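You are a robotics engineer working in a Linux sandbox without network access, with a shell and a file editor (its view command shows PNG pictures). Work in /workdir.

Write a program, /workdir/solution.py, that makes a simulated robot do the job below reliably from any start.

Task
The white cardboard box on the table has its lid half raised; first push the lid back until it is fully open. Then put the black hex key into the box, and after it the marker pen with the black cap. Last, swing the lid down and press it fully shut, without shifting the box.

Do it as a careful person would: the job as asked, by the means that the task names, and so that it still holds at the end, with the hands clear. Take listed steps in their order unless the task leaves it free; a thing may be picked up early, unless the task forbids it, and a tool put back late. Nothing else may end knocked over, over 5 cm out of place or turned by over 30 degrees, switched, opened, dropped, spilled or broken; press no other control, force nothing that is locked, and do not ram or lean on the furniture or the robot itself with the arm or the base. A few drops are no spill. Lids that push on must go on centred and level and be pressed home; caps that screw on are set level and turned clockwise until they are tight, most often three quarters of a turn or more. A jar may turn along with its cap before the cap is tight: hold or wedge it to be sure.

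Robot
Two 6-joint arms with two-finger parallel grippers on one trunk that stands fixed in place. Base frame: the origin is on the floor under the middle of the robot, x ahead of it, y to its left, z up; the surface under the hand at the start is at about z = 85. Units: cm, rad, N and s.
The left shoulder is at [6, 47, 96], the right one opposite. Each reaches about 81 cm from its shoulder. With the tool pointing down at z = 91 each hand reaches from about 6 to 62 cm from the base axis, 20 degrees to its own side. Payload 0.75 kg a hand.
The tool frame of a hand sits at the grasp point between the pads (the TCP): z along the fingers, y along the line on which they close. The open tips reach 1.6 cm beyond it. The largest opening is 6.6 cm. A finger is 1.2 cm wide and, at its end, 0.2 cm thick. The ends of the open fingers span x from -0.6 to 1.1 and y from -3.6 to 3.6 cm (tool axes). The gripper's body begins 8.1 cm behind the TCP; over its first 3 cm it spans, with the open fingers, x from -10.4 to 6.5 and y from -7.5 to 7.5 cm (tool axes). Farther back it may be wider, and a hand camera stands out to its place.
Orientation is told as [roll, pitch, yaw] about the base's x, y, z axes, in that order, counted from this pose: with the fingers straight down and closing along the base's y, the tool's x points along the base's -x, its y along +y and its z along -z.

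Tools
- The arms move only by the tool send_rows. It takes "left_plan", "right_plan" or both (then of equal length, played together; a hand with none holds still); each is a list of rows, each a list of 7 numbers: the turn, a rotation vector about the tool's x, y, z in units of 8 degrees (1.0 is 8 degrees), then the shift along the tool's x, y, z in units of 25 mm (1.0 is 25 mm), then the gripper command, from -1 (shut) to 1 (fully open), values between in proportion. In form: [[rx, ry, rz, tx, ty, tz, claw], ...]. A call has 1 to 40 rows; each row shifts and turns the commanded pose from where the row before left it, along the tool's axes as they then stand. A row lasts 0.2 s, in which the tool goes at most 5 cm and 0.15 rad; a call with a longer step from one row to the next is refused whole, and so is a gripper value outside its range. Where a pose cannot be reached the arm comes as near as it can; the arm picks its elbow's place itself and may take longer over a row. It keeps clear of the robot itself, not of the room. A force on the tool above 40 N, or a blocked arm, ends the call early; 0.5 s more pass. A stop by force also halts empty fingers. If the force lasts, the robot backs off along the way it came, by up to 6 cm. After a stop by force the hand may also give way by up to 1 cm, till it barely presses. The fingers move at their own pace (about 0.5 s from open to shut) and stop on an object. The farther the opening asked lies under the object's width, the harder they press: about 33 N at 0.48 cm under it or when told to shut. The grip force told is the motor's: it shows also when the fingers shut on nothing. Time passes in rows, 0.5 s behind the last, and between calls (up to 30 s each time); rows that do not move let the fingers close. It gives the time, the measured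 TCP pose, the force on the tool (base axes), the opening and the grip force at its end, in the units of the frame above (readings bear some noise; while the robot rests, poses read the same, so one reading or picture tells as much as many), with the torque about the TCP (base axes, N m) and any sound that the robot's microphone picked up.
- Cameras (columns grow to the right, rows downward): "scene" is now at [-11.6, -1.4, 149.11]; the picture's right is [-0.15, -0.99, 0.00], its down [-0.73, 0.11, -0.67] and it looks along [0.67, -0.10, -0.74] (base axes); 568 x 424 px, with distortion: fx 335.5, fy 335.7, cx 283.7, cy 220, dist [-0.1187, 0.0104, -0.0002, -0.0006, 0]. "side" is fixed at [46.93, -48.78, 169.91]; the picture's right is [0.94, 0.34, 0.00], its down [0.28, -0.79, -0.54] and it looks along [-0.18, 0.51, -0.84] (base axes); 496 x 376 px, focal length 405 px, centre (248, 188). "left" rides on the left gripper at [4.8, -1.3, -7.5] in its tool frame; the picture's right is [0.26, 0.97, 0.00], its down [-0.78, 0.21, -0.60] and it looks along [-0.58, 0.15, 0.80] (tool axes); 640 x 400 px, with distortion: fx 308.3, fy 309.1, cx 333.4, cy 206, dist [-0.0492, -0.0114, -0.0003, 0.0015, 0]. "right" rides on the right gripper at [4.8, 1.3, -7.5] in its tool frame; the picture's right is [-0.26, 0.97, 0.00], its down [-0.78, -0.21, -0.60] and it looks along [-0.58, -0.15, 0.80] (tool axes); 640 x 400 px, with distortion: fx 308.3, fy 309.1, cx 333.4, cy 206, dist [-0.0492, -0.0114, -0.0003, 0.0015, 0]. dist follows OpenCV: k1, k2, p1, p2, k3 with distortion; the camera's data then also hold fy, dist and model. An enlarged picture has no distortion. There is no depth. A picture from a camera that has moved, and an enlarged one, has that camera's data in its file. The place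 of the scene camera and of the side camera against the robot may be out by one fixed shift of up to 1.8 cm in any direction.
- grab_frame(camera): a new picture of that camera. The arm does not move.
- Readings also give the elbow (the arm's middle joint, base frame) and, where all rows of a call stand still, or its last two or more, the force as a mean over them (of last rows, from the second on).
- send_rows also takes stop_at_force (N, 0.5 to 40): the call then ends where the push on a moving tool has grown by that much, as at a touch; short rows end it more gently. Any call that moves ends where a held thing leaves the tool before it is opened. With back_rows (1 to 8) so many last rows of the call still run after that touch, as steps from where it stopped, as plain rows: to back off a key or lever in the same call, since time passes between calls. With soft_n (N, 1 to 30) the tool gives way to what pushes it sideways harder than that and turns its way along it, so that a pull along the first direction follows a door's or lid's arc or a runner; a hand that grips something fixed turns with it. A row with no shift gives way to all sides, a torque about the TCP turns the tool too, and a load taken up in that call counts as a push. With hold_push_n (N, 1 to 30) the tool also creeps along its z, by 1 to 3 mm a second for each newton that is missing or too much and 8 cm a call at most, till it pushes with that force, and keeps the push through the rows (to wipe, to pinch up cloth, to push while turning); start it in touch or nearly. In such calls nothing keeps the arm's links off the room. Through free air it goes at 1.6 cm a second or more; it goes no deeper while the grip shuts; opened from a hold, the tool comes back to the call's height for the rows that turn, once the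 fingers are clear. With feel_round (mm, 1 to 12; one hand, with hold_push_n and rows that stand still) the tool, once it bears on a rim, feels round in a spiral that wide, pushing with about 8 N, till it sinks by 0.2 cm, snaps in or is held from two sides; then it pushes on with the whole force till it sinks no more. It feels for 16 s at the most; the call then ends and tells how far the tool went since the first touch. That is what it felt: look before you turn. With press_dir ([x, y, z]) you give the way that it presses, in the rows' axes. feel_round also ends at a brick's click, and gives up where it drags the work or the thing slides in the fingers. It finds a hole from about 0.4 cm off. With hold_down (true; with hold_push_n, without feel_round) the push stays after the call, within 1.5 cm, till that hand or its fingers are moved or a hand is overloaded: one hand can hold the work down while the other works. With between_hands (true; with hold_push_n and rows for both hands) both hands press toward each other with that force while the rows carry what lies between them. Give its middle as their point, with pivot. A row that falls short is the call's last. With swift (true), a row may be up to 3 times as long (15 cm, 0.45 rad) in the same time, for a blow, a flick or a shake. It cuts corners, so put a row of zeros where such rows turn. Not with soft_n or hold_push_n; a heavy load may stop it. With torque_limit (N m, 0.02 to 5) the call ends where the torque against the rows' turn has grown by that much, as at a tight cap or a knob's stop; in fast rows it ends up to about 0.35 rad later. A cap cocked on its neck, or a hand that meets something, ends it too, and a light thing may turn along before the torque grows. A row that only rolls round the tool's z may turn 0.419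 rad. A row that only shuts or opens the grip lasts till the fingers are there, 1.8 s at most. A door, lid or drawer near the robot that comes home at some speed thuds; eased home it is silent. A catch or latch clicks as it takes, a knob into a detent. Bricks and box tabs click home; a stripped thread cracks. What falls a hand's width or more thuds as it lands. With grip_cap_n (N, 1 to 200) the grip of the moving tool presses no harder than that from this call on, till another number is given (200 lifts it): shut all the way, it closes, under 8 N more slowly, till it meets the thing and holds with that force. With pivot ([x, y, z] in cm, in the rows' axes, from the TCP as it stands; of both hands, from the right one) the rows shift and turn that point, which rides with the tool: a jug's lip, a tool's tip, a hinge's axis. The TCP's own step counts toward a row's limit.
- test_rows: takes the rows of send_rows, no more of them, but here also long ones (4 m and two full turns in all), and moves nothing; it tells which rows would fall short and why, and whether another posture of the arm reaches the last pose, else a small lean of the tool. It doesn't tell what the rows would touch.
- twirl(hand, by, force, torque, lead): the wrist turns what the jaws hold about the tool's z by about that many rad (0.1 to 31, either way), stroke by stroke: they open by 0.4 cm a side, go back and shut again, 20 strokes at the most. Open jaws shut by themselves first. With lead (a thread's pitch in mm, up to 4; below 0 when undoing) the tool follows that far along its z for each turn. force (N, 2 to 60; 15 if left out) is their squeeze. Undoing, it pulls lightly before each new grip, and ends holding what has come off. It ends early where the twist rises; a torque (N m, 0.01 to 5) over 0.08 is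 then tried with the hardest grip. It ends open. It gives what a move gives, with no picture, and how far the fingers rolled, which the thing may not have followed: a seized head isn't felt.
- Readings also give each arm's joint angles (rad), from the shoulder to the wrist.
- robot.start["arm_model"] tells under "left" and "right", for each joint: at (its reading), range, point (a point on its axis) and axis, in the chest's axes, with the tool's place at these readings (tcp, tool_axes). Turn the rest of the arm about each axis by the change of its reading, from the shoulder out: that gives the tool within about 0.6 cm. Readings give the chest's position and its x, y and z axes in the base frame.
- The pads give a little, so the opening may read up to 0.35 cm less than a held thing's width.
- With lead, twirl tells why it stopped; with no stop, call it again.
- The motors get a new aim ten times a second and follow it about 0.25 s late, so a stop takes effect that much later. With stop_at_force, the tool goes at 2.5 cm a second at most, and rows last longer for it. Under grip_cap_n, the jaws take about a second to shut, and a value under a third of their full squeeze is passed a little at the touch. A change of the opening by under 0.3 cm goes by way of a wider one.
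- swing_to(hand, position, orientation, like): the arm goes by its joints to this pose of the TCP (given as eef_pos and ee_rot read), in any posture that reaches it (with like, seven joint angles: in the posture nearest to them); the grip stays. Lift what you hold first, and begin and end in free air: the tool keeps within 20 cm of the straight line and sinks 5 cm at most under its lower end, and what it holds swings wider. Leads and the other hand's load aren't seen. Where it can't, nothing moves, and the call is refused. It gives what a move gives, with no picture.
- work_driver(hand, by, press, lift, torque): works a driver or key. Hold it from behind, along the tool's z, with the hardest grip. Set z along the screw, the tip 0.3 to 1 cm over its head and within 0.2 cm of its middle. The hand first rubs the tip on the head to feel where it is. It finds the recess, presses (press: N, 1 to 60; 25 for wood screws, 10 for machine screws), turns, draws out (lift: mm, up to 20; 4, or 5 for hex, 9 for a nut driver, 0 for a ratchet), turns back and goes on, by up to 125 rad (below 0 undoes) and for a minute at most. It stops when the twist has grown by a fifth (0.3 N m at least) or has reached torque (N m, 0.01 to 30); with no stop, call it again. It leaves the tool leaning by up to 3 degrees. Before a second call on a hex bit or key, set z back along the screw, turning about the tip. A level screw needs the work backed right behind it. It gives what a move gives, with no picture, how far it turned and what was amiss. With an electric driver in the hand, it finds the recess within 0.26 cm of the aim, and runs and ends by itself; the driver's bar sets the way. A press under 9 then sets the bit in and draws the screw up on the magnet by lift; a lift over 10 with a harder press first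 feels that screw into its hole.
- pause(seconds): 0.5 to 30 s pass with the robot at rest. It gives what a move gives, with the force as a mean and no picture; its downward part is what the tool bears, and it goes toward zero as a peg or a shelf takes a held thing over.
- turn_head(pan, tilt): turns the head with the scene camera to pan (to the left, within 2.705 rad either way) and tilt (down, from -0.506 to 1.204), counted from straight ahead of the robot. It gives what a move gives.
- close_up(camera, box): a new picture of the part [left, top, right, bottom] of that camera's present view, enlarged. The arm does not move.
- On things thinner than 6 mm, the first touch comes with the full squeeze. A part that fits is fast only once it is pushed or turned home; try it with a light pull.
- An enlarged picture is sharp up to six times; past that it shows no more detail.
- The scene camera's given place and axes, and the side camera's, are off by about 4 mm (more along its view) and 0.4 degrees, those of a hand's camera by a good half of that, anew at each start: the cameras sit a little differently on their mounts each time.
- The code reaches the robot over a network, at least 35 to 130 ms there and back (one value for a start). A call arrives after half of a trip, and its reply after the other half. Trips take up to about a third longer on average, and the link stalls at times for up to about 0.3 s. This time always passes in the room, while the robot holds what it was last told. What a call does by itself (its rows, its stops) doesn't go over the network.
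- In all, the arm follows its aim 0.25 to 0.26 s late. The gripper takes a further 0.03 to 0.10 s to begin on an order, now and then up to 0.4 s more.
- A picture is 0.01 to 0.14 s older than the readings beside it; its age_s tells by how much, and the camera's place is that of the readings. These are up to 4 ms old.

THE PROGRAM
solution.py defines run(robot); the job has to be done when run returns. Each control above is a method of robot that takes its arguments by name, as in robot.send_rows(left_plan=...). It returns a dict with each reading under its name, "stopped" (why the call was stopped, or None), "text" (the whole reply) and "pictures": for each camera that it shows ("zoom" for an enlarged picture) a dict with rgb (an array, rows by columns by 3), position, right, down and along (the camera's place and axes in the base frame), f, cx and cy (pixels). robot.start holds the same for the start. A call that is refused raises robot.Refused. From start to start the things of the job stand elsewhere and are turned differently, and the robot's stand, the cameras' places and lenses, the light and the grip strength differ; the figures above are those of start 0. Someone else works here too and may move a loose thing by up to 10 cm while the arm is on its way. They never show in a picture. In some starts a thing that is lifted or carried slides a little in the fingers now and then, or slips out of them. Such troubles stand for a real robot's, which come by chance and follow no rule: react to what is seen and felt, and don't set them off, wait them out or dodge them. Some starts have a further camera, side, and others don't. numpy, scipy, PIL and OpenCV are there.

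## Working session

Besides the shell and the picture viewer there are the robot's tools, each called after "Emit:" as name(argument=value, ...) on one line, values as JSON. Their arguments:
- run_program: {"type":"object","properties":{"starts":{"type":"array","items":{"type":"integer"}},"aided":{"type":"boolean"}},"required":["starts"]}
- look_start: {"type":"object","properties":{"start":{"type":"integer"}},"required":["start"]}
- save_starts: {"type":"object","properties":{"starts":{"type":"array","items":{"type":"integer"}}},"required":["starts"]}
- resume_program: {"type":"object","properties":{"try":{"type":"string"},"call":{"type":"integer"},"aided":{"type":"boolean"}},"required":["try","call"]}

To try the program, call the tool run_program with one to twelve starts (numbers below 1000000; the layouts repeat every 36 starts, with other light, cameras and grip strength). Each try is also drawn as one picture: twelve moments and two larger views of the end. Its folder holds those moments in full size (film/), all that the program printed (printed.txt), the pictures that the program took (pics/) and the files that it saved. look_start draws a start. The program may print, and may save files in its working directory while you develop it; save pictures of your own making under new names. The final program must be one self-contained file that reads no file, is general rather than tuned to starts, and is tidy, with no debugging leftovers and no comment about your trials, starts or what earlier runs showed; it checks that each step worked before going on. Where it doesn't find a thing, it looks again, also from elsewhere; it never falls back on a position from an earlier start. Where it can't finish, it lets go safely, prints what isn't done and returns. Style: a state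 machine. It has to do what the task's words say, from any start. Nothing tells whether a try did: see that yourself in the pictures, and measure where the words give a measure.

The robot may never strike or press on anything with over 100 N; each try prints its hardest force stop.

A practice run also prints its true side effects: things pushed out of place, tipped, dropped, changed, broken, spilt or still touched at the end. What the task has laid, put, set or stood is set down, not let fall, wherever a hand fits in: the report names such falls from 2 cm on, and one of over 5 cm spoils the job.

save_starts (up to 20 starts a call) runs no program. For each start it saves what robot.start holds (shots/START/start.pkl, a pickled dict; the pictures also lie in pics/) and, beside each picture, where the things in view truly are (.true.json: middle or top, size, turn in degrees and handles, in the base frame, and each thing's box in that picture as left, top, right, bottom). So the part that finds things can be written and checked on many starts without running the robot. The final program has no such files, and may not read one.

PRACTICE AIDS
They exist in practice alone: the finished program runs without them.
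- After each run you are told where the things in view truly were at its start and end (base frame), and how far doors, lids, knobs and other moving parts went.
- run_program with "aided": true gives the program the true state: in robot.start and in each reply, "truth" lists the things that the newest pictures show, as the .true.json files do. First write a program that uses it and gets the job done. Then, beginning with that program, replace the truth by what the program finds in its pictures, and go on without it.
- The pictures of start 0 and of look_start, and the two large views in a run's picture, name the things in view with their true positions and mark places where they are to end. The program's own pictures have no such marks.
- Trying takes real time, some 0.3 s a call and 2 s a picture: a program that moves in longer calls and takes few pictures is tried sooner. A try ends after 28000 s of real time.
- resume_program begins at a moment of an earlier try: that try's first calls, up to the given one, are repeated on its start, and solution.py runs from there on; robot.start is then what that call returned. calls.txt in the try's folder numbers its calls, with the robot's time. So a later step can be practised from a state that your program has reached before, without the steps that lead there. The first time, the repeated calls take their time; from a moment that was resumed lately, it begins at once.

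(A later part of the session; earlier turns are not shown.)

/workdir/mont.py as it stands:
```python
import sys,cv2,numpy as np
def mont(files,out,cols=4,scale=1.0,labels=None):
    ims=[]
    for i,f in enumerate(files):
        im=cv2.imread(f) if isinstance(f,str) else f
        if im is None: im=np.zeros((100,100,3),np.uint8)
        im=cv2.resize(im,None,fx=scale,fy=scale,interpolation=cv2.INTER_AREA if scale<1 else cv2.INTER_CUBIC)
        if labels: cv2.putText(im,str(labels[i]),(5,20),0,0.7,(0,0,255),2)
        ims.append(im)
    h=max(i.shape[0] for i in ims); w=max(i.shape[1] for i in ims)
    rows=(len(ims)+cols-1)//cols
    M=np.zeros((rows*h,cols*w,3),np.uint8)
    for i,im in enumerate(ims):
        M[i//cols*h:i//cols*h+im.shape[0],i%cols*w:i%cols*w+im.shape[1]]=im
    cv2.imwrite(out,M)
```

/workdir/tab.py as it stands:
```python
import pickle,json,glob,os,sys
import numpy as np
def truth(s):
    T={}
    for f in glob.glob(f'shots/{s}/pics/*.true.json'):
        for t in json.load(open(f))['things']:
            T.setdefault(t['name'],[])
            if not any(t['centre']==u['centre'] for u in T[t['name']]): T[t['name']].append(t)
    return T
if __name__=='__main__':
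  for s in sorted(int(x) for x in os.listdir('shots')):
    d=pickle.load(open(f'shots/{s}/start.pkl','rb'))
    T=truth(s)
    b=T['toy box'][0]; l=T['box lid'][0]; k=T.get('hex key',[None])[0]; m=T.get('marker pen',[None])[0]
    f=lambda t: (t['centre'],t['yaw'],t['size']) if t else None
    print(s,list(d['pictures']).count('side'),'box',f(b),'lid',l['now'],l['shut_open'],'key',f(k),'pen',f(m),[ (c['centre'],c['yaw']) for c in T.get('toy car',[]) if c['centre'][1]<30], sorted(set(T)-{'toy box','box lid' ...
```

```bash
cd /workdir; cat devtail.py; cat lg.sh mv.sh; ls runs | tail -20
```

```text
import time as _time, pickle as _pickle, traceback as _tb, builtins as _bi
np.set_printoptions(precision=2, suppress=True, linewidth=200)
_LOG = []
_S = {'n': 0, 'truth': {}, 'pics': 0, 't': 0, 'cpu': _time.process_time()}
def LOG(*a):
    with open('log.txt', 'a') as f:
        f.write(f"[{_S['n']:3d} {_S['t']:5.0f}s] " + ' '.join(str(x) for x in a) + '\n')
def print(*a):
    LOG('PRINT', *a); _bi.print(*a)
    import sys
    if sys.exc_info()[0] not in (None, Trouble): LOG(_tb.format_exc())
class _Robot:
    def __init__(self, robot):
        self._r, self.start, self.Refused = robot, robot.start, robot.Refused
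        self._note(robot.start)
    def _note(self, r):
        for t in r.get('truth') or []:
            if t['name'] in ('toy box', 'box lid', 'hex key', 'marker pen'): _S['truth'][t['name']] = t
        _S['t'] = r.get('time_s', _S['t'])
    def __getattr__(self, name):
        def call(**k):
            r = getattr(self._r, name)(**k); _S['n'] += 1; self._note(r)
            with open('moves.txt', 'a') as f:
                h = 'left' if 'left_plan' in k or k.get('camera') == 'left' else 'right'
                T = _S['truth']
                f.write(f"{_S['n']} {_S['t']:.1f} {name} {h} rows={len(k.get(h + '_plan', []))} { {a: b for a, b in k.items() if 'plan' not in a and a != 'press_dir'} } p={r.get(h + '_eef_pos')} r={r.get(h + '_ee_rot')} F={r.get(h + '_contact_force')} o={r.get(h + '_opening')} g={r.get(h + '_gripper_force')} stop={r.get('stopped')} lid={T.get('box lid', {}).get('now')} box={T.get('toy box', {}).get('centre')} key={T.get('hex key', {}).get('centre')} pen={T.get('marker pen', {}).get('centre')}\n")
                extra = [l for l in r['text'].split('\n') if any(w in l.lower() for w in ('sound', 'click', 'thud', 'heard', 'short', 'slid', 'left the'))]
                if extra: f.write('      ' + ' | '.join(extra)[:400] + '\n'); LOG('TEXT', ' | '.join(extra)[:200])
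            return r
        return call
def _tbox(box):
    T = _S['truth']
    s = f"box {box.origin[:2]} yaw {np.degrees(box.yaw):.1f} lid {np.degrees(box.lid):.1f}"
    if 'toy box' in T:
        s += f" | err {box.origin[:2] - T['toy box']['centre'][:2]} {np.degrees(wrap(box.yaw - np.radians(T['toy box']['yaw']))):.1f} true lid {T.get('box lid', {}).get('now')}"
    return s
def _tthing(th):
    if th is None: return 'None'
    s = f"{th.kind.name} {th.frame.position[:2]} yaw {np.degrees(th.yaw):.0f} side {th.side} sc {th.likeness:.2f}"
    t = _S['truth'].get(th.kind.name)
    if t:
        yaw = np.radians(t['yaw']); c = np.array(t['centre']) - about(UP, yaw) @ (0, 1.55 * (th.kind is KEY) * th.side, 0)
        s += f" | err {th.frame.position[:2] - c[:2]} {np.degrees(wrap(th.yaw - yaw)):.0f} z {t['centre'][2]}"
    return s
def _wrap(owner, name, after=None, before=None):
    old = owner[name] if isinstance(owner, dict) else getattr(owner, name)
    def new(*a, **k):
        t0 = _time.process_time()
        if before: LOG(name, before(*a, **k))
        r = old(*a, **k)
        if after: LOG('  ' + name, after(r, *a, **k), f'({_time.process_time() - t0:.1f}s)')
        return r
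    if isinstance(owner, dict): owner[name] = new
    else: setattr(owner, name, new)
def _dump(job, tag):
    b = job.bench
    if b is None: return
    arms = [{k: v for k, v in a.__dict__.items() if k in ('name', 'offsets', 'doubt', 'looks', 'claw', 'load', 'opening')} | {'reading': (a.reading.position, a.reading.axes)} for a in job.arms]
    v = b.view
    _pickle.dump({'view': {k: x for k, x in v.__dict__.items() if k != 'source'}, 'box': (*b.box.origin[:2], b.box.yaw, b.box.lid), 'arms': arms,
                  'things': {k.name: (*t.frame.position[:2], t.yaw, t.side) for k, t in b.things.items()}, 'truth': _S['truth']}, open(f"bench_{_S['n']:03d}.pkl", 'wb'))
for _n in ('start', 'survey', 'search', 'open_lid', 'raise_lid', 'fetch', 'set_down', 'close_lid', 'recover', 'finish'):
    _wrap(Job, _n, before=lambda job: '=' * 10 + f" cpu {_time.process_time() - _S['cpu']:.0f}")
_wrap(Job, 'next_action', before=lambda job: (_dump(job, ''), ' ; '.join(_tthing(t) for t in job.bench.things.values()))[1])
_wrap(Lookout, 'measure_box', after=lambda r, s, rough, *a: f"{_tbox(r) if r else 'None rough ' + _tbox(rough)} q {s.fit.quality:.2f} cam {s.fit.change[4:]}")
_wrap(Lookout, 'find', after=lambda r, *a: _tthing(r))
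_wrap(Job, 'look_for', after=lambda r, *a, **k: _tthing(r))
_wrap(Arm, 'learn', after=lambda r, a, c, cov: f"{a.name} saw {np.degrees(c[:3])} {c[3:]} sd {np.degrees(np.sqrt(np.diag(cov))[:3])} {np.sqrt(np.diag(cov))[3:]} total {np.degrees(a.error[:3])} {a.error[3:]}")
_wrap(Job, 'calibrate', after=lambda r, j, *a: f"q {j.fit.quality:.2f} seen {j.fit.seen:.2f}")
def _legs(legs): return ''.join(a.name[0] + ('' if l == Box.OPEN else "'") for a, l in legs)
_wrap(Job, 'plan', after=lambda r, j, lid, *a: f"{j.kind.name} lid {np.degrees(lid):.0f} " + ('None' if r is None else f"{_legs(r.legs)} cost {r.cost:.2f} grip {r.grip} spot {r.spot.frame.position[:2]}"))
_g = globals()
_wrap(_g, 'plan_stroke', after=lambda r, *a: 'None' if r is None else f"{r.arm.name} to {np.degrees(r.end):.0f} cost {r.cost:.2f} open {r.opening} n {r.numbers}")
_wrap(_g, 'plan_route', after=lambda r, b, a, g, e: f"{a.name} cost {r[2]:.2f} gaps {np.array(r[1])} to {g}")
_wrap(_g, 'plan_look', after=lambda r, b, a, *x: f"{a.name} cost {r[1]:.2f}")
_wrap(_g, 'plan_carry', after=lambda r, *x, **k: f"{_legs(r.legs)} cost {r.cost:.2f} grip {r.grip}")
_wrap(_g, 'find_again', after=lambda r, t, *x: _tthing(r))
_wrap(Job, 'line_up', after=lambda r, j, a, t, c: f'{(r - c.pick)[0, :4]}')
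_wrap(Arm, 'retrace', before=lambda a, k: f'{a.name} {len(a.trail)} -> {k}')
_wrap(Arm, 'height', after=lambda r, a: f'{a.name} {r:.2f}')
_wrap(Arm, 'settle', after=lambda r, a, *x: f"off {r:.2f}")
_wrap(Arm, 'press_down', before=lambda a, *x: f"{a.pose}", after=lambda r, a, *x: f"{a.pose} tipz {(a.frame.to_world(TIP[None]))[0, 2] - TABLE:.2f} F {a.reply[a.name + '_contact_force']}")
_wrap(Arm, 'watch_load', after=lambda r, a: f"marks {None if a.marks is None else a.marks.sum()}")
_bp = Arm.black_parts
def _black(a):
    r = _bp(a)
    if a.marks is not None: LOG(f'  kept {grow(r, 20)[a.marks].mean():.2f} {r[a.marks].mean():.2f}')
    return r
Arm.black_parts = _black
_wrap(_g, 'plan_laying', after=lambda r, *x: f"{r[0]} {r[-1]}")
_wrap(_g, 'find_box', after=lambda r, v, last, lids: 'None' if r is None else f"apart {0 if last is None else r.box.apart(last):.1f} q {r.quality:.2f} seen {r.seen:.2f}")
_wrap(Arm, 'grip', after=lambda r, a, o: f"{o} -> {a.opening}")
def run(robot):
    try:
        Job(_Robot(robot)).run()
    except Exception:
        LOG(_tb.format_exc()); raise
#!/bin/bash
# short log of a run
f=$(ls -d runs/$1 | head -1); grep -v -E "plan_route|plan_look|settle|  grip |press_down|plan_carry|find_box apart 0|kept 1.00|kept 0.9" $f/log.txt | cut -c1-${2:-200}
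#!/bin/bash
awk -v a=$2 -v b=$3 '($1+0>=a && $1+0<=b) || (/^   / && p) {p=1; print; next} {p=0}' runs/$1/moves.txt | sed -e 's/send_rows //; s/stop=None//; s/{} //; s/, /,/g' | cut -c1-${4:-210}
031_start4
031_start5
031_start8
031_start9
032_start5
033_start5
034_start8
034_start82
034_start86
034_start87
034_start89
034_start90
035_start87
035_start90
036_start8
036_start91
036_start93
036_start94
036_start95
036_start96
```

Emit:
run_program(starts=[98,99,100,101,102,103,104,105,106,107], aided=true)

```text
start 98: the program ran to its end; ended at 799 s after 639 calls; force stops 0; side effects: none; picture: runs/037_start98/film.png
truly, at the start (base frame, cm): box lid middle [43.1, 22.6, 99.7], turned to 74.9 degrees (shut 0.0, open 150.0); hex key middle [38.9, 0.1, 85.2], turned -65.0 degrees; toy box middle [41.2, 19.2, 89.3], turned -30.0 degrees; marker pen middle [37.8, -31.2, 85.9], turned 179.0 degrees; direction switch middle [56.6, -56.5, 103.9], slid to -0.5 (shut -0.5, open 0.5); car roof middle [38.2, 46.1, 93.3], turned -90.0 degrees; front left wheel middle [32.3, 42.5, 87.8], turned to 0.1 degrees (shut 0.0, open 360.0); cordless screwdriver middle [58.5, -56.5, 97.5], turned -90.0 degrees; parts tray middle [48.2, -55.0, 86.2], turned -92.0 degrees; rear left wheel middle [42.2, 42.4, 89.4], turned to 0.1 degrees (shut 0.0, open 360.0); toy car middle [36.9, 46.2, 90.4], turned -90.0 degrees; stop button middle [56.9, -44.5, 88.7], slid to -0.0 (shut 0.0, open 0.3); front left wheel middle [48.5, 42.5, 90.5], turned to 0.3 degrees (shut 0.0, open 360.0); start button middle [56.9, -38.5, 88.7], slid to -0.0 (shut 0.0, open 0.3); car roof middle [54.3, 46.1, 95.9], turned -90.0 degrees; spare wheel middle [50.8, -66.5, 86.0], turned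 -82.0 degrees
truly, at the end (base frame, cm): box lid middle [40.7, 18.8, 93.6], turned to -0.0 degrees (shut 0.0, open 150.0); hex key middle [43.0, 19.4, 85.6], turned -47.0 degrees; toy box middle [41.0, 19.3, 89.3], turned -30.0 degrees; marker pen middle [41.3, 18.8, 86.8], turned -24.0 degrees; car roof middle [38.2, 46.1, 93.3], turned -90.0 degrees; roof screw middle [38.8, 46.1, 93.5], turned -90.0 degrees; bonnet screw middle [33.5, 46.2, 90.7], turned -90.0 degrees; car roof middle [35.4, 59.9, 93.3], turned -91.0 degrees; toy car middle [36.9, 46.2, 90.4], turned -90.0 degrees; front left wheel middle [32.3, 42.5, 87.8], turned to 0.1 degrees (shut 0.0, open 360.0); front left wheel middle [29.4, 56.3, 87.8], turned to 0.1 degrees (shut 0.0, open 360.0); rear left wheel middle [42.2, 42.4, 89.4], turned to 0.1 degrees (shut 0.0, open 360.0); rear left wheel middle [39.3, 56.2, 89.4], turned to 0.1 degrees (shut 0.0, open 360.0); toy car middle [34.1, 59.9, 90.4], turned -91.0 degrees; bonnet screw middle [49.6, 46.2, 93.3], turned -90.0 degrees; front left wheel middle [45.6, 56.1, 90.5], turned to 0.3 degrees (shut 0.0, open 360.0)
truly, parts that move: box lid turns from 0 (shut) to 150 (open) degrees: 74.9 at the start, -0 to 150 on the way, -0 at the end; direction switch slides from -5 (shut) to 5 (open) mm: -5 at the start, -5 to -5 on the way, -5 at the end; front left wheel turns from 0 (shut) to 360 (open) degrees: 0.1 at the start, 0.1 to 0.1 on the way, 0.1 at the end; rear left wheel turns from 0 (shut) to 360 (open) degrees: 0.1 at the start, 0 to 0.3 on the way, 0.1 at the end; stop button slides from 0 (shut) to 3 (open) mm: -0 at the start, -0 to -0 on the way, -0 at the end; front left wheel turns from 0 (shut) to 360 (open) degrees: 0.3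 at the start, 0.3 to 0.3 on the way, 0.3 at the end; start button slides from 0 (shut) to 3 (open) mm: -0 at the start, -0 to -0 on the way, -0 at the end; front left wheel turns from 0 (shut) to 360 (open) degrees: 0.1 at the start, 0.1 to 0.1 on the way, 0.1 at the end
The hex key lies in the box.
The marker pen lies in the box.
Done: key and pen are in the box, its lid is shut.

start 99: the program ran to its end; ended at 3 s after 2 calls; force stops 1, the hardest at 42 N; side effects: none; picture: runs/037_start99/film.png
truly, at the start (base frame, cm): box lid middle [45.1, 12.2, 99.7], turned to 74.9 degrees (shut 0.0, open 150.0); hex key middle [42.2, -20.1, 85.2], turned 93.0 degrees; toy box middle [48.6, 10.4, 89.3], turned 62.0 degrees; marker pen middle [46.0, -33.1, 85.9], turned -98.0 degrees; front right wheel middle [52.9, -27.7, 89.7], turned to 0.0 degrees (shut 0.0, open 360.0); car roof middle [59.7, -24.4, 94.1], turned -35.0 degrees; rear right wheel middle [58.6, -19.5, 89.7], turned to 0.0 degrees (shut 0.0, open 360.0); front right wheel middle [34.6, 48.7, 87.8], turned to 0.1 degrees (shut 0.0, open 360.0); toy car middle [58.7, -25.8, 91.5], turned -35.0 degrees; car roof middle [40.4, 44.9, 93.3], turned -91.0 degrees
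truly, at the end (base frame, cm): box lid middle [45.1, 12.2, 99.7], turned to 74.9 degrees (shut 0.0, open 150.0); hex key middle [42.2, -20.1, 85.2], turned 93.0 degrees; toy box middle [48.6, 10.4, 89.3], turned 62.0 degrees; marker pen middle [46.0, -33.1, 85.9], turned -98.0 degrees; front right wheel middle [34.6, 48.7, 87.8], turned to 0.1 degrees (shut 0.0, open 360.0); front right wheel middle [52.9, -27.7, 89.7], turned to 0.0 degrees (shut 0.0, open 360.0); car roof middle [59.7, -24.4, 94.1], turned -35.0 degrees; car roof middle [40.4, 44.9, 93.3], turned -91.0 degrees; rear right wheel middle [58.6, -19.5, 89.7], turned to 0.0 degrees (shut 0.0, open 360.0); toy car middle [39.1, 44.9, 90.4], turned -91.0 degrees; toy car middle [58.7, -25.8, 91.5], turned -35.0 degrees; front left wheel middle [34.4, 41.3, 87.8], turned to 0.1 degrees (shut 0.0, open 360.0)
truly, parts that move: box lid turns from 0 (shut) to 150 (open) degrees: 74.9 at the start, 74.9 to 74.9 on the way, 74.9 at the end; front right wheel turns from 0 (shut) to 360 (open) degrees: 0 at the start, 0 to 0 on the way, 0 at the end; rear right wheel turns from 0 (shut) to 360 (open) degrees: 0 at the start, 0 to 0 on the way, 0 at the end; front right wheel turns from 0 (shut) to 360 (open) degrees: 0.1 at the start, 0.1 to 0.1 on the way, 0.1 at the end; front left wheel turns from 0 (shut) to 360 (open) degrees: 0.1 at the start, 0.1 to 0.1 on the way, 0.1 at the end
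START: the left arm: stopped in row 5 (left hand): the force on the tool passed its limit at 42 N (the readings are from 
Not done: opening the lid, putting the hex key into the box, putting the marker pen into the box, pressing the lid shut.

start 100: the program ran to its end; ended at 785 s after 587 calls; force stops 0; side effects: none; picture: runs/037_start100/film.png
truly, at the start (base frame, cm): box lid middle [42.1, 11.0, 99.7], turned to 74.9 degrees (shut 0.0, open 150.0); hex key middle [46.0, -16.3, 85.2], turned -44.0 degrees; toy box middle [45.3, 8.8, 89.3], turned 56.0 degrees; marker pen middle [34.2, -37.0, 85.9], turned 55.0 degrees; front right wheel middle [52.9, -17.7, 89.7], turned to 0.0 degrees (shut 0.0, open 360.0); car roof middle [59.7, -14.4, 94.1], turned -35.0 degrees; front left wheel middle [37.3, 37.5, 87.8], turned to 0.1 degrees (shut 0.0, open 360.0); rear right wheel middle [58.6, -9.5, 89.7], turned to 0.0 degrees (shut 0.0, open 360.0); car roof middle [43.2, 41.1, 93.3], turned -90.0 degrees; toy car middle [58.7, -15.8, 91.5], turned -35.0 degrees; rear left wheel middle [47.2, 37.4, 89.4], turned to 0.1 degrees (shut 0.0, open 360.0); toy car middle [41.9, 41.2, 90.4], turned -90.0 degrees; front left wheel middle [58.9, -21.9, 89.7], turned to 0.0 degrees (shut 0.0, open 360.0); front left wheel middle [53.5, 37.5, 90.5], turned to 0.3 degrees (shut 0.0, open 360.0); rear left wheel middle [64.6, -13.7, 89.7], turned to 0.0 degrees (shut 0.0, open 360.0)
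truly, at the end (base frame, cm): box lid middle [45.6, 8.4, 93.6], turned to -0.0 degrees (shut 0.0, open 150.0); hex key middle [42.2, 7.5, 85.6], turned 61.0 degrees; toy box middle [45.2, 8.8, 89.3], turned 55.0 degrees; marker pen middle [45.8, 8.6, 86.4], turned -109.0 degrees; car roof middle [43.2, 41.1, 93.3], turned -90.0 degrees; car roof middle [40.4, 54.9, 93.3], turned -91.0 degrees; roof screw middle [43.8, 41.1, 93.5], turned -90.0 degrees; front left wheel middle [34.4, 51.3, 87.8], turned to 0.1 degrees (shut 0.0, open 360.0); toy car middle [41.9, 41.2, 90.4], turned -90.0 degrees; toy car middle [39.1, 54.9, 90.4], turned -91.0 degrees; front left wheel middle [37.3, 37.5, 87.8], turned to 0.1 degrees (shut 0.0, open 360.0); rear left wheel middle [44.3, 51.2, 89.4], turned to 0.1 degrees (shut 0.0, open 360.0); rear left wheel middle [47.2, 37.4, 89.4], turned to 0.1 degrees (shut 0.0, open 360.0); front left wheel middle [50.6, 51.1, 90.5], turned to 0.3 degrees (shut 0.0, open 360.0); car roof middle [56.5, 54.7, 95.9], turned -91.0 degrees; front left wheel middle [53.5, 37.5, 90.5], turned to 0.3 degrees (shut 0.0, open 360.0)
truly, parts that move: box lid turns from 0 (shut) to 150 (open) degrees: 74.9 at the start, -0 to 150 on the way, -0 at the end; front right wheel turns from 0 (shut) to 360 (open) degrees: 0 at the start, 0 to 0 on the way, 0 at the end; front left wheel turns from 0 (shut) to 360 (open) degrees: 0.1 at the start, 0.1 to 0.1 on the way, 0.1 at the end; rear right wheel turns from 0 (shut) to 360 (open) degrees: 0 at the start, 0 to 0 on the way, 0 at the end; rear left wheel turns from 0 (shut) to 360 (open) degrees: 0.1 at the start, 0.1 to 0.1 on the way, 0.1 at the end; front left wheel turns from 0 (shut) to 360 (open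) degrees: 0 at the start, 0 to 0 on the way, 0 at the end; front left wheel turns from 0 (shut) to 360 (open) degrees: 0.3 at the start, 0.3 to 0.3 on the way, 0.3 at the end; rear left wheel turns from 0 (shut) to 360 (open) degrees: 0 at the start, 0 to 0 on the way, 0 at the end
The hex key lies in the box.
The marker pen lies in the box.
Done: key and pen are in the box, its lid is shut.

start 101: the program ran to its end; ended at 830 s after 653 calls; force stops 0; side effects: none; picture: runs/037_start101/film.png
truly, at the start (base frame, cm): box lid middle [46.8, 13.8, 99.7], turned to 74.9 degrees (shut 0.0, open 150.0); hex key middle [48.8, -10.4, 85.2], turned 38.0 degrees; toy box middle [47.7, 17.6, 89.3], turned 166.0 degrees; marker pen middle [37.8, -18.2, 85.9], turned -86.0 degrees; bonnet screw middle [43.5, 36.2, 90.7], turned -90.0 degrees; front left wheel middle [42.3, 32.5, 87.8], turned to 0.1 degrees (shut 0.0, open 360.0); car roof middle [48.2, 36.1, 93.3], turned -90.0 degrees; toy car middle [46.9, 36.2, 90.4], turned -90.0 degrees; rear left wheel middle [52.2, 32.4, 89.4], turned to 0.1 degrees (shut 0.0, open 360.0); front left wheel middle [39.4, 46.3, 87.8], turned to 0.1 degrees (shut 0.0, open 360.0); front left wheel middle [58.5, 32.5, 90.5], turned to 0.3 degrees (shut 0.0, open 360.0); car roof middle [45.4, 49.9, 93.3], turned -91.0 degrees; front right wheel middle [57.9, -22.7, 89.7], turned to 0.0 degrees (shut 0.0, open 360.0); rear left wheel middle [49.3, 46.2, 89.4], turned to 0.1 degrees (shut 0.0, open 360.0); toy car middle [44.1, 49.9, 90.4], turned -91.0 degrees; car roof middle [64.3, 36.1, 95.9], turned -90.0 degrees
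truly, at the end (base frame, cm): box lid middle [47.8, 18.2, 93.6], turned to -0.0 degrees (shut 0.0, open 150.0); hex key middle [48.8, 17.9, 85.6], turned -32.0 degrees; toy box middle [47.7, 17.6, 89.3], turned 166.0 degrees; marker pen middle [47.2, 15.7, 86.2], turned -29.0 degrees; bonnet screw middle [40.7, 50.0, 90.7], turned -91.0 degrees; car roof middle [45.4, 49.9, 93.3], turned -91.0 degrees; roof screw middle [46.0, 49.9, 93.5], turned -91.0 degrees; front left wheel middle [39.4, 46.3, 87.8], turned to 0.1 degrees (shut 0.0, open 360.0); toy car middle [44.1, 49.9, 90.4], turned -91.0 degrees; bonnet screw middle [43.5, 36.2, 90.7], turned -90.0 degrees; car roof middle [48.2, 36.1, 93.3], turned -90.0 degrees; roof screw middle [48.8, 36.1, 93.5], turned -90.0 degrees; rear left wheel middle [49.3, 46.2, 89.4], turned to 0.1 degrees (shut 0.0, open 360.0); toy car middle [46.9, 36.2, 90.4], turned -90.0 degrees; front left wheel middle [42.3, 32.5, 87.8], turned to 0.1 degrees (shut 0.0, open 360.0); bonnet screw middle [56.8, 49.8, 93.3], turned -91.0 degrees
truly, parts that move: box lid turns from 0 (shut) to 150 (open) degrees: 74.9 at the start, -0 to 150 on the way, -0 at the end; front left wheel turns from 0 (shut) to 360 (open) degrees: 0.1 at the start, 0.1 to 0.1 on the way, 0.1 at the end; rear left wheel turns from 0 (shut) to 360 (open) degrees: 0.1 at the start, 0.1 to 0.1 on the way, 0.1 at the end; front left wheel turns from 0 (shut) to 360 (open) degrees: 0.1 at the start, 0.1 to 0.1 on the way, 0.1 at the end; front left wheel turns from 0 (shut) to 360 (open) degrees: 0.3 at the start, 0.3 to 0.3 on the way, 0.3 at the end; front right wheel turns from 0 (shut) to 360 (open) degrees: 0 at the start, 0 to 0 on the way, 0 at the end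; rear left wheel turns from 0 (shut) to 360 (open) degrees: 0.1 at the start, 0.1 to 0.1 on the way, 0.1 at the end; front left wheel turns from 0 (shut) to 360 (open) degrees: 0.3 at the start, 0.3 to 0.3 on the way, 0.3 at the end
The hex key lies in the box.
The marker pen lies in the box.
Done: key and pen are in the box, its lid is shut.

start 102: the program ran to its end; ended at 801 s after 601 calls; force stops 0; side effects: none; picture: runs/037_start102/film.png
truly, at the start (base frame, cm): box lid middle [45.7, 11.6, 99.7], turned to 74.9 degrees (shut 0.0, open 150.0); hex key middle [34.2, -7.2, 85.2], turned 130.0 degrees; toy box middle [41.8, 12.0, 89.3], turned -95.0 degrees; marker pen middle [38.9, -24.4, 85.9], turned 65.0 degrees; front right wheel middle [47.9, -12.7, 89.7], turned to 0.0 degrees (shut 0.0, open 360.0); car roof middle [54.7, -9.4, 94.1], turned -35.0 degrees; toy car middle [53.7, -10.8, 91.5], turned -35.0 degrees; rear right wheel middle [53.6, -4.5, 89.7], turned to 0.0 degrees (shut 0.0, open 360.0); car roof middle [38.2, 46.1, 93.3], turned -90.0 degrees; front left wheel middle [32.3, 42.5, 87.8], turned to 0.1 degrees (shut 0.0, open 360.0); rear left wheel middle [42.2, 42.4, 89.4], turned to 0.1 degrees (shut 0.0, open 360.0); toy car middle [36.9, 46.2, 90.4], turned -90.0 degrees; front left wheel middle [48.5, 42.5, 90.5], turned to 0.3 degrees (shut 0.0, open 360.0); car roof middle [54.3, 46.1, 95.9], turned -90.0 degrees; toy car middle [53.0, 46.1, 93.0], turned -90.0 degrees; rear left wheel middle [58.3, 42.4, 92.1], turned to 0.3 degrees (shut 0.0, open 360.0)
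truly, at the end (base frame, cm): box lid middle [41.1, 12.1, 93.6], turned to -0.0 degrees (shut 0.0, open 150.0); hex key middle [43.8, 12.9, 85.6], turned -115.0 degrees; toy box middle [41.7, 12.0, 89.3], turned -95.0 degrees; marker pen middle [42.0, 11.8, 86.8], turned -85.0 degrees; car roof middle [38.2, 46.1, 93.3], turned -90.0 degrees; car roof middle [35.4, 59.9, 93.3], turned -91.0 degrees; toy car middle [36.9, 46.2, 90.4], turned -90.0 degrees; front left wheel middle [32.3, 42.5, 87.8], turned to 0.1 degrees (shut 0.0, open 360.0); front left wheel middle [29.4, 56.3, 87.8], turned to 0.1 degrees (shut 0.0, open 360.0); rear left wheel middle [42.2, 42.4, 89.4], turned to 0.1 degrees (shut 0.0, open 360.0); rear left wheel middle [39.3, 56.2, 89.4], turned to 0.1 degrees (shut 0.0, open 360.0); toy car middle [34.1, 59.9, 90.4], turned -91.0 degrees; front left wheel middle [45.6, 56.1, 90.5], turned to 0.3 degrees (shut 0.0, open 360.0); car roof middle [54.3, 46.1, 95.9], turned -90.0 degrees; direction switch middle [56.6, -56.5, 103.9], slid to -0.5 (shut -0.5, open 0.5); front left wheel middle [48.5, 42.5, 90.5], turned to 0.3 degrees (shut 0.0, open 360.0)
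truly, parts that move: box lid turns from 0 (shut) to 150 (open) degrees: 74.9 at the start, -0 to 150 on the way, -0 at the end; front right wheel turns from 0 (shut) to 360 (open) degrees: 0 at the start, 0 to 0 on the way, 0 at the end; rear right wheel turns from 0 (shut) to 360 (open) degrees: 0 at the start, 0 to 0 on the way, 0 at the end; front left wheel turns from 0 (shut) to 360 (open) degrees: 0.1 at the start, 0.1 to 0.1 on the way, 0.1 at the end; rear left wheel turns from 0 (shut) to 360 (open) degrees: 0.1 at the start, 0.1 to 0.1 on the way, 0.1 at the end; front left wheel turns from 0 (shut) to 360 (open) degrees: 0.3 at the start, 0.3 to 0.3 on the way, 0.3 at the end; rear left wheel turns from 0 (shut) to 360 (open) degrees: 0.3 at the start, 0.3 to 0.3 on the way, 0.3 at the end; rear left wheel turns from 0 (shut) to 360 (open) degrees: 0.1 at the start, 0.1 to 0.1 on the way, 0.1 at the end
The hex key lies in the box.
The marker pen lies in the box.
Done: key and pen are in the box, its lid is shut.

start 103: the program ran to its end; ended at 727 s after 509 calls; force stops 0; side effects: none; picture: runs/037_start103/film.png
truly, at the start (base frame, cm): box lid middle [47.1, -2.8, 99.7], turned to 74.9 degrees (shut 0.0, open 150.0); hex key middle [44.8, -21.0, 85.2], turned 100.0 degrees; toy box middle [50.9, -3.5, 89.3], turned 79.0 degrees; marker pen middle [40.1, -34.0, 85.9], turned -60.0 degrees; car roof middle [45.4, 44.9, 93.3], turned -91.0 degrees; toy car middle [44.1, 44.9, 90.4], turned -91.0 degrees; front left wheel middle [39.4, 41.3, 87.8], turned to 0.1 degrees (shut 0.0, open 360.0); car roof middle [48.2, 31.1, 93.3], turned -90.0 degrees; rear left wheel middle [49.3, 41.2, 89.4], turned to 0.1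 degrees (shut 0.0, open 360.0); toy car middle [46.9, 31.2, 90.4], turned -90.0 degrees; front left wheel middle [42.3, 27.5, 87.8], turned to 0.1 degrees (shut 0.0, open 360.0); front left wheel middle [55.6, 41.1, 90.5], turned to 0.3 degrees (shut 0.0, open 360.0); car roof middle [61.5, 44.7, 95.9], turned -91.0 degrees; front right wheel middle [57.9, -27.7, 89.7], turned to 0.0 degrees (shut 0.0, open 360.0); toy car middle [60.2, 44.7, 93.0], turned -91.0 degrees; rear left wheel middle [52.2, 27.4, 89.4], turned to 0.1 degrees (shut 0.0, open 360.0)
truly, at the end (base frame, cm): box lid middle [51.3, -3.8, 93.6], turned to -0.0 degrees (shut 0.0, open 150.0); hex key middle [49.4, -5.6, 85.6], turned 64.0 degrees; toy box middle [50.8, -3.6, 89.3], turned 79.0 degrees; marker pen middle [51.5, -4.9, 86.8], turned 63.0 degrees; car roof middle [45.4, 44.9, 93.3], turned -91.0 degrees; front left wheel middle [39.4, 41.3, 87.8], turned to 0.1 degrees (shut 0.0, open 360.0); toy car middle [44.1, 44.9, 90.4], turned -91.0 degrees; car roof middle [48.2, 31.1, 93.3], turned -90.0 degrees; rear left wheel middle [49.3, 41.2, 89.4], turned to 0.1 degrees (shut 0.0, open 360.0); toy car middle [46.9, 31.2, 90.4], turned -90.0 degrees; front left wheel middle [42.3, 27.5, 87.8], turned to 0.1 degrees (shut 0.0, open 360.0); front left wheel middle [55.6, 41.1, 90.5], turned to 0.3 degrees (shut 0.0, open 360.0); car roof middle [61.5, 44.7, 95.9], turned -91.0 degrees; toy car middle [60.2, 44.7, 93.0], turned -91.0 degrees; rear left wheel middle [52.2, 27.4, 89.4], turned to 0.1 degrees (shut 0.0, open 360.0); front right wheel middle [58.5, 34.8, 90.5], turned to 0.3 degrees (shut 0.0, open 360.0)
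truly, parts that move: box lid turns from 0 (shut) to 150 (open) degrees: 74.9 at the start, -0 to 150 on the way, -0 at the end; front left wheel turns from 0 (shut) to 360 (open) degrees: 0.1 at the start, 0.1 to 0.1 on the way, 0.1 at the end; rear left wheel turns from 0 (shut) to 360 (open) degrees: 0.1 at the start, 0.1 to 0.1 on the way, 0.1 at the end; front left wheel turns from 0 (shut) to 360 (open) degrees: 0.1 at the start, 0.1 to 0.1 on the way, 0.1 at the end; front left wheel turns from 0 (shut) to 360 (open) degrees: 0.3 at the start, 0.3 to 0.3 on the way, 0.3 at the end; front right wheel turns from 0 (shut) to 360 (open) degrees: 0 at the start, 0 to 0.3 on the way, 0.3 at the end; rear left wheel turns from 0 (shut) to 360 (open) degrees: 0.1 at the start, 0.1 to 0.1 on the way, 0.1 at the end; rear left wheel turns from 0 (shut) to 360 (open) degrees: 0.1 at the start, 0.1 to 0.1 on the way, 0.1 at the end
The hex key lies in the box.
The marker pen lies in the box.
Done: key and pen are in the box, its lid is shut.

start 104: the program ran to its end; ended at 866 s after 513 calls; force stops 0; side effects: none; picture: runs/037_start104/film.png
truly, at the start (base frame, cm): box lid middle [47.9, 2.4, 99.7], turned to 74.9 degrees (shut 0.0, open 150.0); hex key middle [33.3, -16.2, 85.2], turned 180.0 degrees; toy box middle [44.3, 0.9, 89.3], turned -68.0 degrees; marker pen middle [35.4, -27.6, 85.9], turned 85.0 degrees; front left wheel middle [37.3, 32.5, 87.8], turned to 0.1 degrees (shut 0.0, open 360.0); car roof middle [43.2, 36.1, 93.3], turned -90.0 degrees; front right wheel middle [52.9, -22.7, 89.7], turned to 0.0 degrees (shut 0.0, open 360.0); toy car middle [41.9, 36.2, 90.4], turned -90.0 degrees; rear left wheel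 middle [47.2, 32.4, 89.4], turned to 0.1 degrees (shut 0.0, open 360.0); car roof middle [59.7, -19.4, 94.1], turned -35.0 degrees; rear right wheel middle [58.6, -14.5, 89.7], turned to 0.0 degrees (shut 0.0, open 360.0); toy car middle [58.7, -20.8, 91.5], turned -35.0 degrees; front left wheel middle [53.5, 32.5, 90.5], turned to 0.3 degrees (shut 0.0, open 360.0); front left wheel middle [58.9, -26.9, 89.7], turned to 0.0 degrees (shut 0.0, open 360.0); car roof middle [59.3, 36.1, 95.9], turned -90.0 degrees
truly, at the end (base frame, cm): box lid middle [43.7, 0.8, 93.6], turned to -0.0 degrees (shut 0.0, open 150.0); hex key middle [46.6, 0.0, 85.6], turned -85.0 degrees; toy box middle [44.2, 1.0, 89.3], turned -68.0 degrees; marker pen middle [45.9, 0.6, 86.4], turned 93.0 degrees; car roof middle [40.4, 49.9, 93.3], turned -91.0 degrees; toy car middle [39.1, 49.9, 90.4], turned -91.0 degrees; front left wheel middle [34.4, 46.3, 87.8], turned to 0.1 degrees (shut 0.0, open 360.0); car roof middle [43.2, 36.1, 93.3], turned -90.0 degrees; rear left wheel middle [44.3, 46.2, 89.4], turned to 0.1 degrees (shut 0.0, open 360.0); toy car middle [41.9, 36.2, 90.4], turned -90.0 degrees; front left wheel middle [37.3, 32.5, 87.8], turned to 0.1 degrees (shut 0.0, open 360.0); front left wheel middle [50.6, 46.1, 90.5], turned to 0.3 degrees (shut 0.0, open 360.0); car roof middle [56.5, 49.7, 95.9], turned -91.0 degrees; toy car middle [55.2, 49.7, 93.0], turned -91.0 degrees; rear left wheel middle [47.2, 32.4, 89.4], turned to 0.1 degrees (shut 0.0, open 360.0); car roof middle [59.3, 36.1, 95.9], turned -90.0 degrees
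truly, parts that move: box lid turns from 0 (shut) to 150 (open) degrees: 74.9 at the start, -0 to 150 on the way, -0 at the end; front left wheel turns from 0 (shut) to 360 (open) degrees: 0.1 at the start, 0.1 to 0.1 on the way, 0.1 at the end; front right wheel turns from 0 (shut) to 360 (open) degrees: 0 at the start, 0 to 0 on the way, 0 at the end; rear left wheel turns from 0 (shut) to 360 (open) degrees: 0.1 at the start, 0 to 0.1 on the way, 0.1 at the end; rear right wheel turns from 0 (shut) to 360 (open) degrees: 0 at the start, 0 to 0 on the way, 0 at the end; front left wheel turns from 0 (shut) to 360 (open) degrees: 0.3 at the start, 0.3 to 0.3 on the way, 0.3 at the end; front left wheel turns from 0 (shut) to 360 (open) degrees: 0 at the start, 0 to 0 on the way, 0 at the end; rear left wheel turns from 0 (shut) to 360 (open) degrees: 0.1 at the start, 0.1 to 0.1 on the way, 0.1 at the end
The hex key lies in the box.
The marker pen lies in the box.
Done: key and pen are in the box, its lid is shut.

start 105: the program ran to its end; ended at 1149 s after 728 calls; force stops 0; side effects: none; picture: runs/037_start105/film.png
truly, at the start (base frame, cm): box lid middle [53.6, 12.2, 99.7], turned to 74.9 degrees (shut 0.0, open 150.0); hex key middle [49.9, -8.8, 85.2], turned 88.0 degrees; toy box middle [51.1, 9.2, 89.3], turned -39.0 degrees; marker pen middle [53.0, -34.4, 85.9], turned 105.0 degrees; front right wheel middle [39.6, 58.7, 87.8], turned to 0.1 degrees (shut 0.0, open 360.0); car roof middle [45.4, 54.9, 93.3], turned -91.0 degrees; toy car middle [44.1, 54.9, 90.4], turned -91.0 degrees; front left wheel middle [39.4, 51.3, 87.8], turned to 0.1 degrees (shut 0.0, open 360.0); rear right wheel middle [49.4, 58.5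, 89.4], turned to 0.1 degrees (shut 0.0, open 360.0); rear left wheel middle [49.3, 51.2, 89.4], turned to 0.1 degrees (shut 0.0, open 360.0); front right wheel middle [55.8, 58.5, 90.5], turned to 0.3 degrees (shut 0.0, open 360.0); car roof middle [48.2, 41.1, 93.3], turned -90.0 degrees; front right wheel middle [57.9, -17.7, 89.7], turned to 0.0 degrees (shut 0.0, open 360.0); front left wheel middle [55.6, 51.1, 90.5], turned to 0.3 degrees (shut 0.0, open 360.0); toy car middle [46.9, 41.2, 90.4], turned -90.0 degrees; car roof middle [61.5, 54.7, 95.9], turned -91.0 degrees
truly, at the end (base frame, cm): box lid middle [50.6, 8.8, 93.6], turned to -0.0 degrees (shut 0.0, open 150.0); hex key middle [51.5, 9.3, 85.6], turned 162.0 degrees; toy box middle [51.0, 9.3, 89.3], turned -39.0 degrees; marker pen middle [51.3, 9.5, 86.5], turned -32.0 degrees; car roof middle [45.4, 54.9, 93.3], turned -91.0 degrees; car roof middle [48.2, 41.1, 93.3], turned -90.0 degrees; front left wheel middle [39.4, 51.3, 87.8], turned to 0.1 degrees (shut 0.0, open 360.0); toy car middle [44.1, 54.9, 90.4], turned -91.0 degrees; front right wheel middle [39.6, 58.7, 87.8], turned to 0.1 degrees (shut 0.0, open 360.0); front left wheel middle [42.3, 37.5, 87.8], turned to 0.1 degrees (shut 0.0, open 360.0); toy car middle [46.9, 41.2, 90.4], turned -90.0 degrees; rear left wheel middle [49.3, 51.2, 89.4], turned to 0.1 degrees (shut 0.0, open 360.0); rear left wheel middle [52.2, 37.4, 89.4], turned to 0.1 degrees (shut 0.0, open 360.0); front left wheel middle [55.6, 51.1, 90.5], turned to 0.3 degrees (shut 0.0, open 360.0); bonnet screw middle [59.6, 41.2, 93.3], turned -90.0 degrees; car roof middle [61.5, 54.7, 95.9], turned -91.0 degrees
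truly, parts that move: box lid turns from 0 (shut) to 150 (open) degrees: 74.9 at the start, -0 to 150 on the way, -0 at the end; front right wheel turns from 0 (shut) to 360 (open) degrees: 0.1 at the start, 0.1 to 0.1 on the way, 0.1 at the end; front left wheel turns from 0 (shut) to 360 (open) degrees: 0.1 at the start, 0.1 to 0.1 on the way, 0.1 at the end; rear right wheel turns from 0 (shut) to 360 (open) degrees: 0.1 at the start, 0 to 0.3 on the way, 0 at the end; rear left wheel turns from 0 (shut) to 360 (open) degrees: 0.1 at the start, 0.1 to 0.3 on the way, 0.1 at the end; front right wheel turns from 0 (shut) to 360 (open) degrees: 0.3 at the start, 0.3 to 0.3 on the way, 0.3 at the end; front right wheel turns from 0 (shut) to 360 (open) degrees: 0 at the start, 0 to 0 on the way, 0 at the end; front left wheel turns from 0 (shut) to 360 (open) degrees: 0.3 at the start, 0.3 to 0.3 on the way, 0.3 at the end
The hex key lies in the box.
The marker pen lies in the box.
Done: key and pen are in the box, its lid is shut.

start 106: the program ran to its end; ended at 769 s after 574 calls; force stops 0; side effects: none; picture: runs/037_start106/film.png
truly, at the start (base frame, cm): box lid middle [48.8, 9.5, 99.7], turned to 74.9 degrees (shut 0.0, open 150.0); hex key middle [39.0, -8.3, 85.2], turned -120.0 degrees; toy box middle [49.6, 5.7, 89.3], turned 12.0 degrees; marker pen middle [41.2, -21.9, 85.9], turned 163.0 degrees; front right wheel middle [57.9, -17.7, 89.7], turned to 0.0 degrees (shut 0.0, open 360.0); front left wheel middle [42.3, 37.5, 87.8], turned to 0.1 degrees (shut 0.0, open 360.0); car roof middle [48.2, 41.1, 93.3], turned -90.0 degrees; car roof middle [64.7, -14.4, 94.1], turned -35.0 degrees; rear right wheel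 middle [63.6, -9.5, 89.7], turned to 0.0 degrees (shut 0.0, open 360.0); toy car middle [63.7, -15.8, 91.5], turned -35.0 degrees; toy car middle [46.9, 41.2, 90.4], turned -90.0 degrees; rear left wheel middle [52.2, 37.4, 89.4], turned to 0.1 degrees (shut 0.0, open 360.0)
truly, at the end (base frame, cm): box lid middle [49.5, 5.3, 93.6], turned to -0.0 degrees (shut 0.0, open 150.0); hex key middle [48.0, 5.1, 85.6], turned -163.0 degrees; toy box middle [49.4, 5.9, 89.3], turned 12.0 degrees; marker pen middle [48.1, 5.7, 86.5], turned 12.0 degrees; car roof middle [45.4, 54.9, 93.3], turned -91.0 degrees; car roof middle [48.2, 41.1, 93.3], turned -90.0 degrees; front left wheel middle [39.4, 51.3, 87.8], turned to 0.1 degrees (shut 0.0, open 360.0); toy car middle [44.1, 54.9, 90.4], turned -91.0 degrees; front left wheel middle [42.3, 37.5, 87.8], turned to 0.1 degrees (shut 0.0, open 360.0); toy car middle [46.9, 41.2, 90.4], turned -90.0 degrees; rear left wheel middle [49.3, 51.2, 89.4], turned to 0.1 degrees (shut 0.0, open 360.0); rear left wheel middle [52.2, 37.4, 89.4], turned to 0.1 degrees (shut 0.0, open 360.0); front left wheel middle [55.6, 51.1, 90.5], turned to 0.3 degrees (shut 0.0, open 360.0); car roof middle [61.5, 54.7, 95.9], turned -91.0 degrees; front left wheel middle [58.5, 37.5, 90.5], turned to 0.3 degrees (shut 0.0, open 360.0); toy car middle [60.2, 54.7, 93.0], turned -91.0 degrees
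truly, parts that move: box lid turns from 0 (shut) to 150 (open) degrees: 74.9 at the start, -0 to 150 on the way, -0 at the end; front right wheel turns from 0 (shut) to 360 (open) degrees: 0 at the start, 0 to 0 on the way, 0 at the end; front left wheel turns from 0 (shut) to 360 (open) degrees: 0.1 at the start, 0 to 0.1 on the way, 0.1 at the end; rear right wheel turns from 0 (shut) to 360 (open) degrees: 0 at the start, 0 to 0 on the way, 0 at the end; rear left wheel turns from 0 (shut) to 360 (open) degrees: 0.1 at the start, 0 to 0.1 on the way, 0.1 at the end; front left wheel turns from 0 (shut) to 360 (open) degrees: 0.1 at the start, 0.1 to 0.1 on the way, 0.1 at the end; rear left wheel turns from 0 (shut) to 360 (open) degrees: 0.1 at the start, 0.1 to 0.1 on the way, 0.1 at the end; front left wheel turns from 0 (shut) to 360 (open) degrees: 0.1 at the start, 0.1 to 0.1 on the way, 0.1 at the end
The hex key lies in the box.
The marker pen lies in the box.
Done: key and pen are in the box, its lid is shut.

start 107: the program ran to its end; ended at 809 s after 662 calls; force stops 0; side effects: none; picture: runs/037_start107/film.png
truly, at the start (base frame, cm): box lid middle [27.8, 24.1, 99.7], turned to 74.9 degrees (shut 0.0, open 150.0); hex key middle [40.5, 3.8, 85.2], turned 3.0 degrees; toy box middle [31.5, 25.4, 89.3], turned 109.0 degrees; marker pen middle [34.4, -26.9, 85.9], turned 92.0 degrees; direction switch middle [56.6, -46.5, 103.9], slid to -0.5 (shut -0.5, open 0.5); cordless screwdriver middle [58.5, -46.5, 97.5], turned -90.0 degrees; car roof middle [38.2, 56.1, 93.3], turned -90.0 degrees; front left wheel middle [32.3, 52.5, 87.8], turned to 0.1 degrees (shut 0.0, open 360.0); parts tray middle [48.2, -45.0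, 86.2], turned -92.0 degrees; rear left wheel middle [42.2, 52.4, 89.4], turned to 0.1 degrees (shut 0.0, open 360.0); toy car middle [36.9, 56.2, 90.4], turned -90.0 degrees; spare wheel middle [50.8, -56.5, 86.0], turned -82.0 degrees; front left wheel middle [48.5, 52.5, 90.5], turned to 0.3 degrees (shut 0.0, open 360.0); spare wheel middle [50.7, -60.3, 86.0], turned -47.0 degrees; parts tray middle [52.5, -59.5, 86.8], turned -88.0 degrees; stop button middle [56.9, -34.5, 88.7], slid to -0.0 (shut 0.0, open 0.3)
truly, at the end (base frame, cm): box lid middle [31.8, 26.0, 93.6], turned to -0.0 degrees (shut 0.0, open 150.0); hex key middle [32.7, 25.4, 85.6], turned -85.0 degrees; toy box middle [31.2, 25.8, 89.3], turned 109.0 degrees; marker pen middle [27.5, 23.8, 86.2], turned 111.0 degrees; car roof middle [38.2, 56.1, 93.3], turned -90.0 degrees; roof screw middle [38.8, 56.1, 93.5], turned -90.0 degrees; bonnet screw middle [33.5, 56.2, 90.7], turned -90.0 degrees; front left wheel middle [32.3, 52.5, 87.8], turned to 0.1 degrees (shut 0.0, open 360.0); toy car middle [36.9, 56.2, 90.4], turned -90.0 degrees; direction switch middle [56.6, -46.5, 103.9], slid to -0.5 (shut -0.5, open 0.5); rear left wheel middle [42.2, 52.4, 89.4], turned to 0.1 degrees (shut 0.0, open 360.0); bonnet screw middle [49.6, 56.2, 93.3], turned -90.0 degrees; front left wheel middle [48.5, 52.5, 90.5], turned to 0.3 degrees (shut 0.0, open 360.0); car roof middle [35.4, 69.9, 93.3], turned -91.0 degrees; roof screw middle [36.0, 69.9, 93.5], turned -91.0 degrees; car roof middle [54.3, 56.1, 95.9], turned -90.0 degrees
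truly, parts that move: box lid turns from 0 (shut) to 150 (open) degrees: 74.9 at the start, -0 to 150 on the way, -0 at the end; direction switch slides from -5 (shut) to 5 (open) mm: -5 at the start, -5 to -5 on the way, -5 at the end; front left wheel turns from 0 (shut) to 360 (open) degrees: 0.1 at the start, 0.1 to 0.1 on the way, 0.1 at the end; rear left wheel turns from 0 (shut) to 360 (open) degrees: 0.1 at the start, 0.1 to 0.1 on the way, 0.1 at the end; front left wheel turns from 0 (shut) to 360 (open) degrees: 0.3 at the start, 0.3 to 0.3 on the way, 0.3 at the end; stop button slides from 0 (shut) to 3 (open) mm: -0 at the start, -0 to -0 on the way, -0 at the end; rear left wheel turns from 0 (shut) to 360 (open) degrees: 0.1 at the start, 0.1 to 0.1 on the way, 0.1 at the end; front left wheel turns from 0 (shut) to 360 (open) degrees: 0.1 at the start, 0.1 to 0.1 on the way, 0.1 at the end
The hex key lies in the box.
FETCH: the marker pen is no longer under the hand
The marker pen lies in the box.
Done: key and pen are in the box, its lid is shut.
```

```bash
cd /workdir; cat runs/037_start99/log.txt; cat runs/037_start99/moves.txt | cut -c1-400; cat runs/037_start99/calls.txt; ls runs/037_start99 runs/037_start99/film; cat dev.py | head -80
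```

```text
[  0     0s] start ========== cpu 0
[  2     3s] PRINT START: the left arm: stopped in row 5 (left hand): the force on the tool passed its limit at 42 N (the readings are from 
[  2     3s] recover ========== cpu 0
[  2     3s] finish ========== cpu 0
[  2     3s] PRINT Not done: opening the lid, putting the hex key into the box, putting the marker pen into the box, pressing the lid shut.
1 1.6 send_rows left rows=5 {} p=[15.01, 74.93, 114.69] r=[-0.012, -0.003, 0.003] F=[2.2, 12.1, 8.6] o=6.6 g=0.1 stop=None lid=74.9 box=[48.6, 10.4, 89.3] key=[42.2, -20.1, 85.2] pen=[46.0, -33.1, 85.9]
2 3.1 send_rows left rows=5 {} p=[14.49, 69.3, 114.89] r=[0.016, 0.003, 0.197] F=[-2.6, -4.8, -6.3] o=6.6 g=0.1 stop=stopped in row 5 (left hand): the force on the tool passed its limit at 42 N (the readings are from after the stop); the commanded pose is now the measured one lid=74.9 box=[48.6, 10.4, 89.3] key=[42.2, -20.1, 85.2] pen=[46.0, -33.1, 85.9]
1 1.6 s send_rows
2 3.1 s send_rows
runs/037_start99:
calls.txt
film
film.png
log.txt
moves.txt
pics
printed.txt
solution.py

runs/037_start99/film:
00_0s.png
01_0s.png
02_0s.png
03_0s.png
04_0s.png
05_0s.png
06_3s.png
07_3s.png
08_3s.png
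09_3s.png
10_3s.png
11_3s.png
import json,cv2,numpy as np,glob,pickle,time,os,sys
for _f in sorted(glob.glob('/workdir/src/*.py')): exec(compile(open(_f).read(),_f,'exec'))
from mont import *
from tab import truth
np.set_printoptions(precision=2,suppress=True,linewidth=180)
def load(f):
    p=json.load(open(f.replace('.png','.json'))); p['rgb']=cv2.imread(f)[...,::-1]; return p
def start(s): return pickle.load(open(f'/workdir/shots/{s}/start.pkl','rb'))
def true_box(s):
    T=truth(s if os.path.exists(f'shots/{s}') else s%36); b=T['toy box'][0]
    return Box(*b['centre'][:2],np.radians(b['yaw']),np.radians(74.9))
def draw(v,b,k=1,crop=False):
    im=cv2.resize(v.rgb[...,::-1],None,fx=k,fy=k,interpolation=cv2.INTER_CUBIC)
    P,D=b.outline(0.7); h=b.hides(P,b.to_local(v.position)); px=v.project(b.to_world(P[~h]))*k+(k-1)/2
    for p in px: cv2.circle(im,tuple(np.rint(np.clip(p,-9e3,9e3)).astype(int)),1,(0,0,255),-1)
    if crop:
        c=px.mean(0).astype(int); im=im[max(0,c[1]-crop):c[1]+crop,max(0,c[0]-crop):c[0]+crop]
    return im
class Fake:
    class Refused(Exception): pass
    def __init__(self,s): self.start=start(s)
def load_bench(f,s=None):
    """bench and arms as a run saved them"""
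    d=pickle.load(open(f,'rb')); s=int(f.split('start')[1].split('/')[0]) if s is None else s
    v=View.__new__(View); v.__dict__.update(d['view']); box=Box(*d['box'])
    things={k:Thing(k,*d['things'][k.name]) for k in (KEY,PEN) if k.name in d['things']}
    r=Fake(s%36); arms=[Arm(r,h) for h in ('left','right')]
    for a,e in zip(arms,d['arms']):
        o=e['offsets']; a.__dict__.update({k:x for k,x in e.items() if k not in ('reading','offsets','doubt')}); a.reading=Frame(*e['reading']); a.offsets=o if len(o)==7 else np.r_[0,0,0,0,0,e.get('shift',(0,0))]; a.reach.shoulder=a.mount+np.r_[a.offsets[5:],0]
    return Bench(box,v,things),arms
def top_view(b,k=5):
    h=b.filled.sum(2); im=np.zeros(h.shape+(3,),np.uint8); im[b.bare]=(200,200,200); im[b.behind_box]=(120,160,120)
    im[h>0]=np.stack([0*h,255-h*18,255+0*h],-1)[h>0]
    im=cv2.resize(im[::-1,::-1],None,fx=k,fy=k,interpolation=cv2.INTER_NEAREST)
    px=lambda p:(int((b.CELLS[1]-.5-(p[1]-b.CORNER[1]))*k),int((b.CELLS[0]-.5-(p[0]-b.CORNER[0]))*k))
    for p in b.box.to_world(b.box.outline(0.7)[0]): cv2.circle(im,px(p),1,(255,0,0),-1)
    for t in b.things.values():
        for p in t.points: cv2.circle(im,px(p),2,(0,0,0),-1)
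    return im
```

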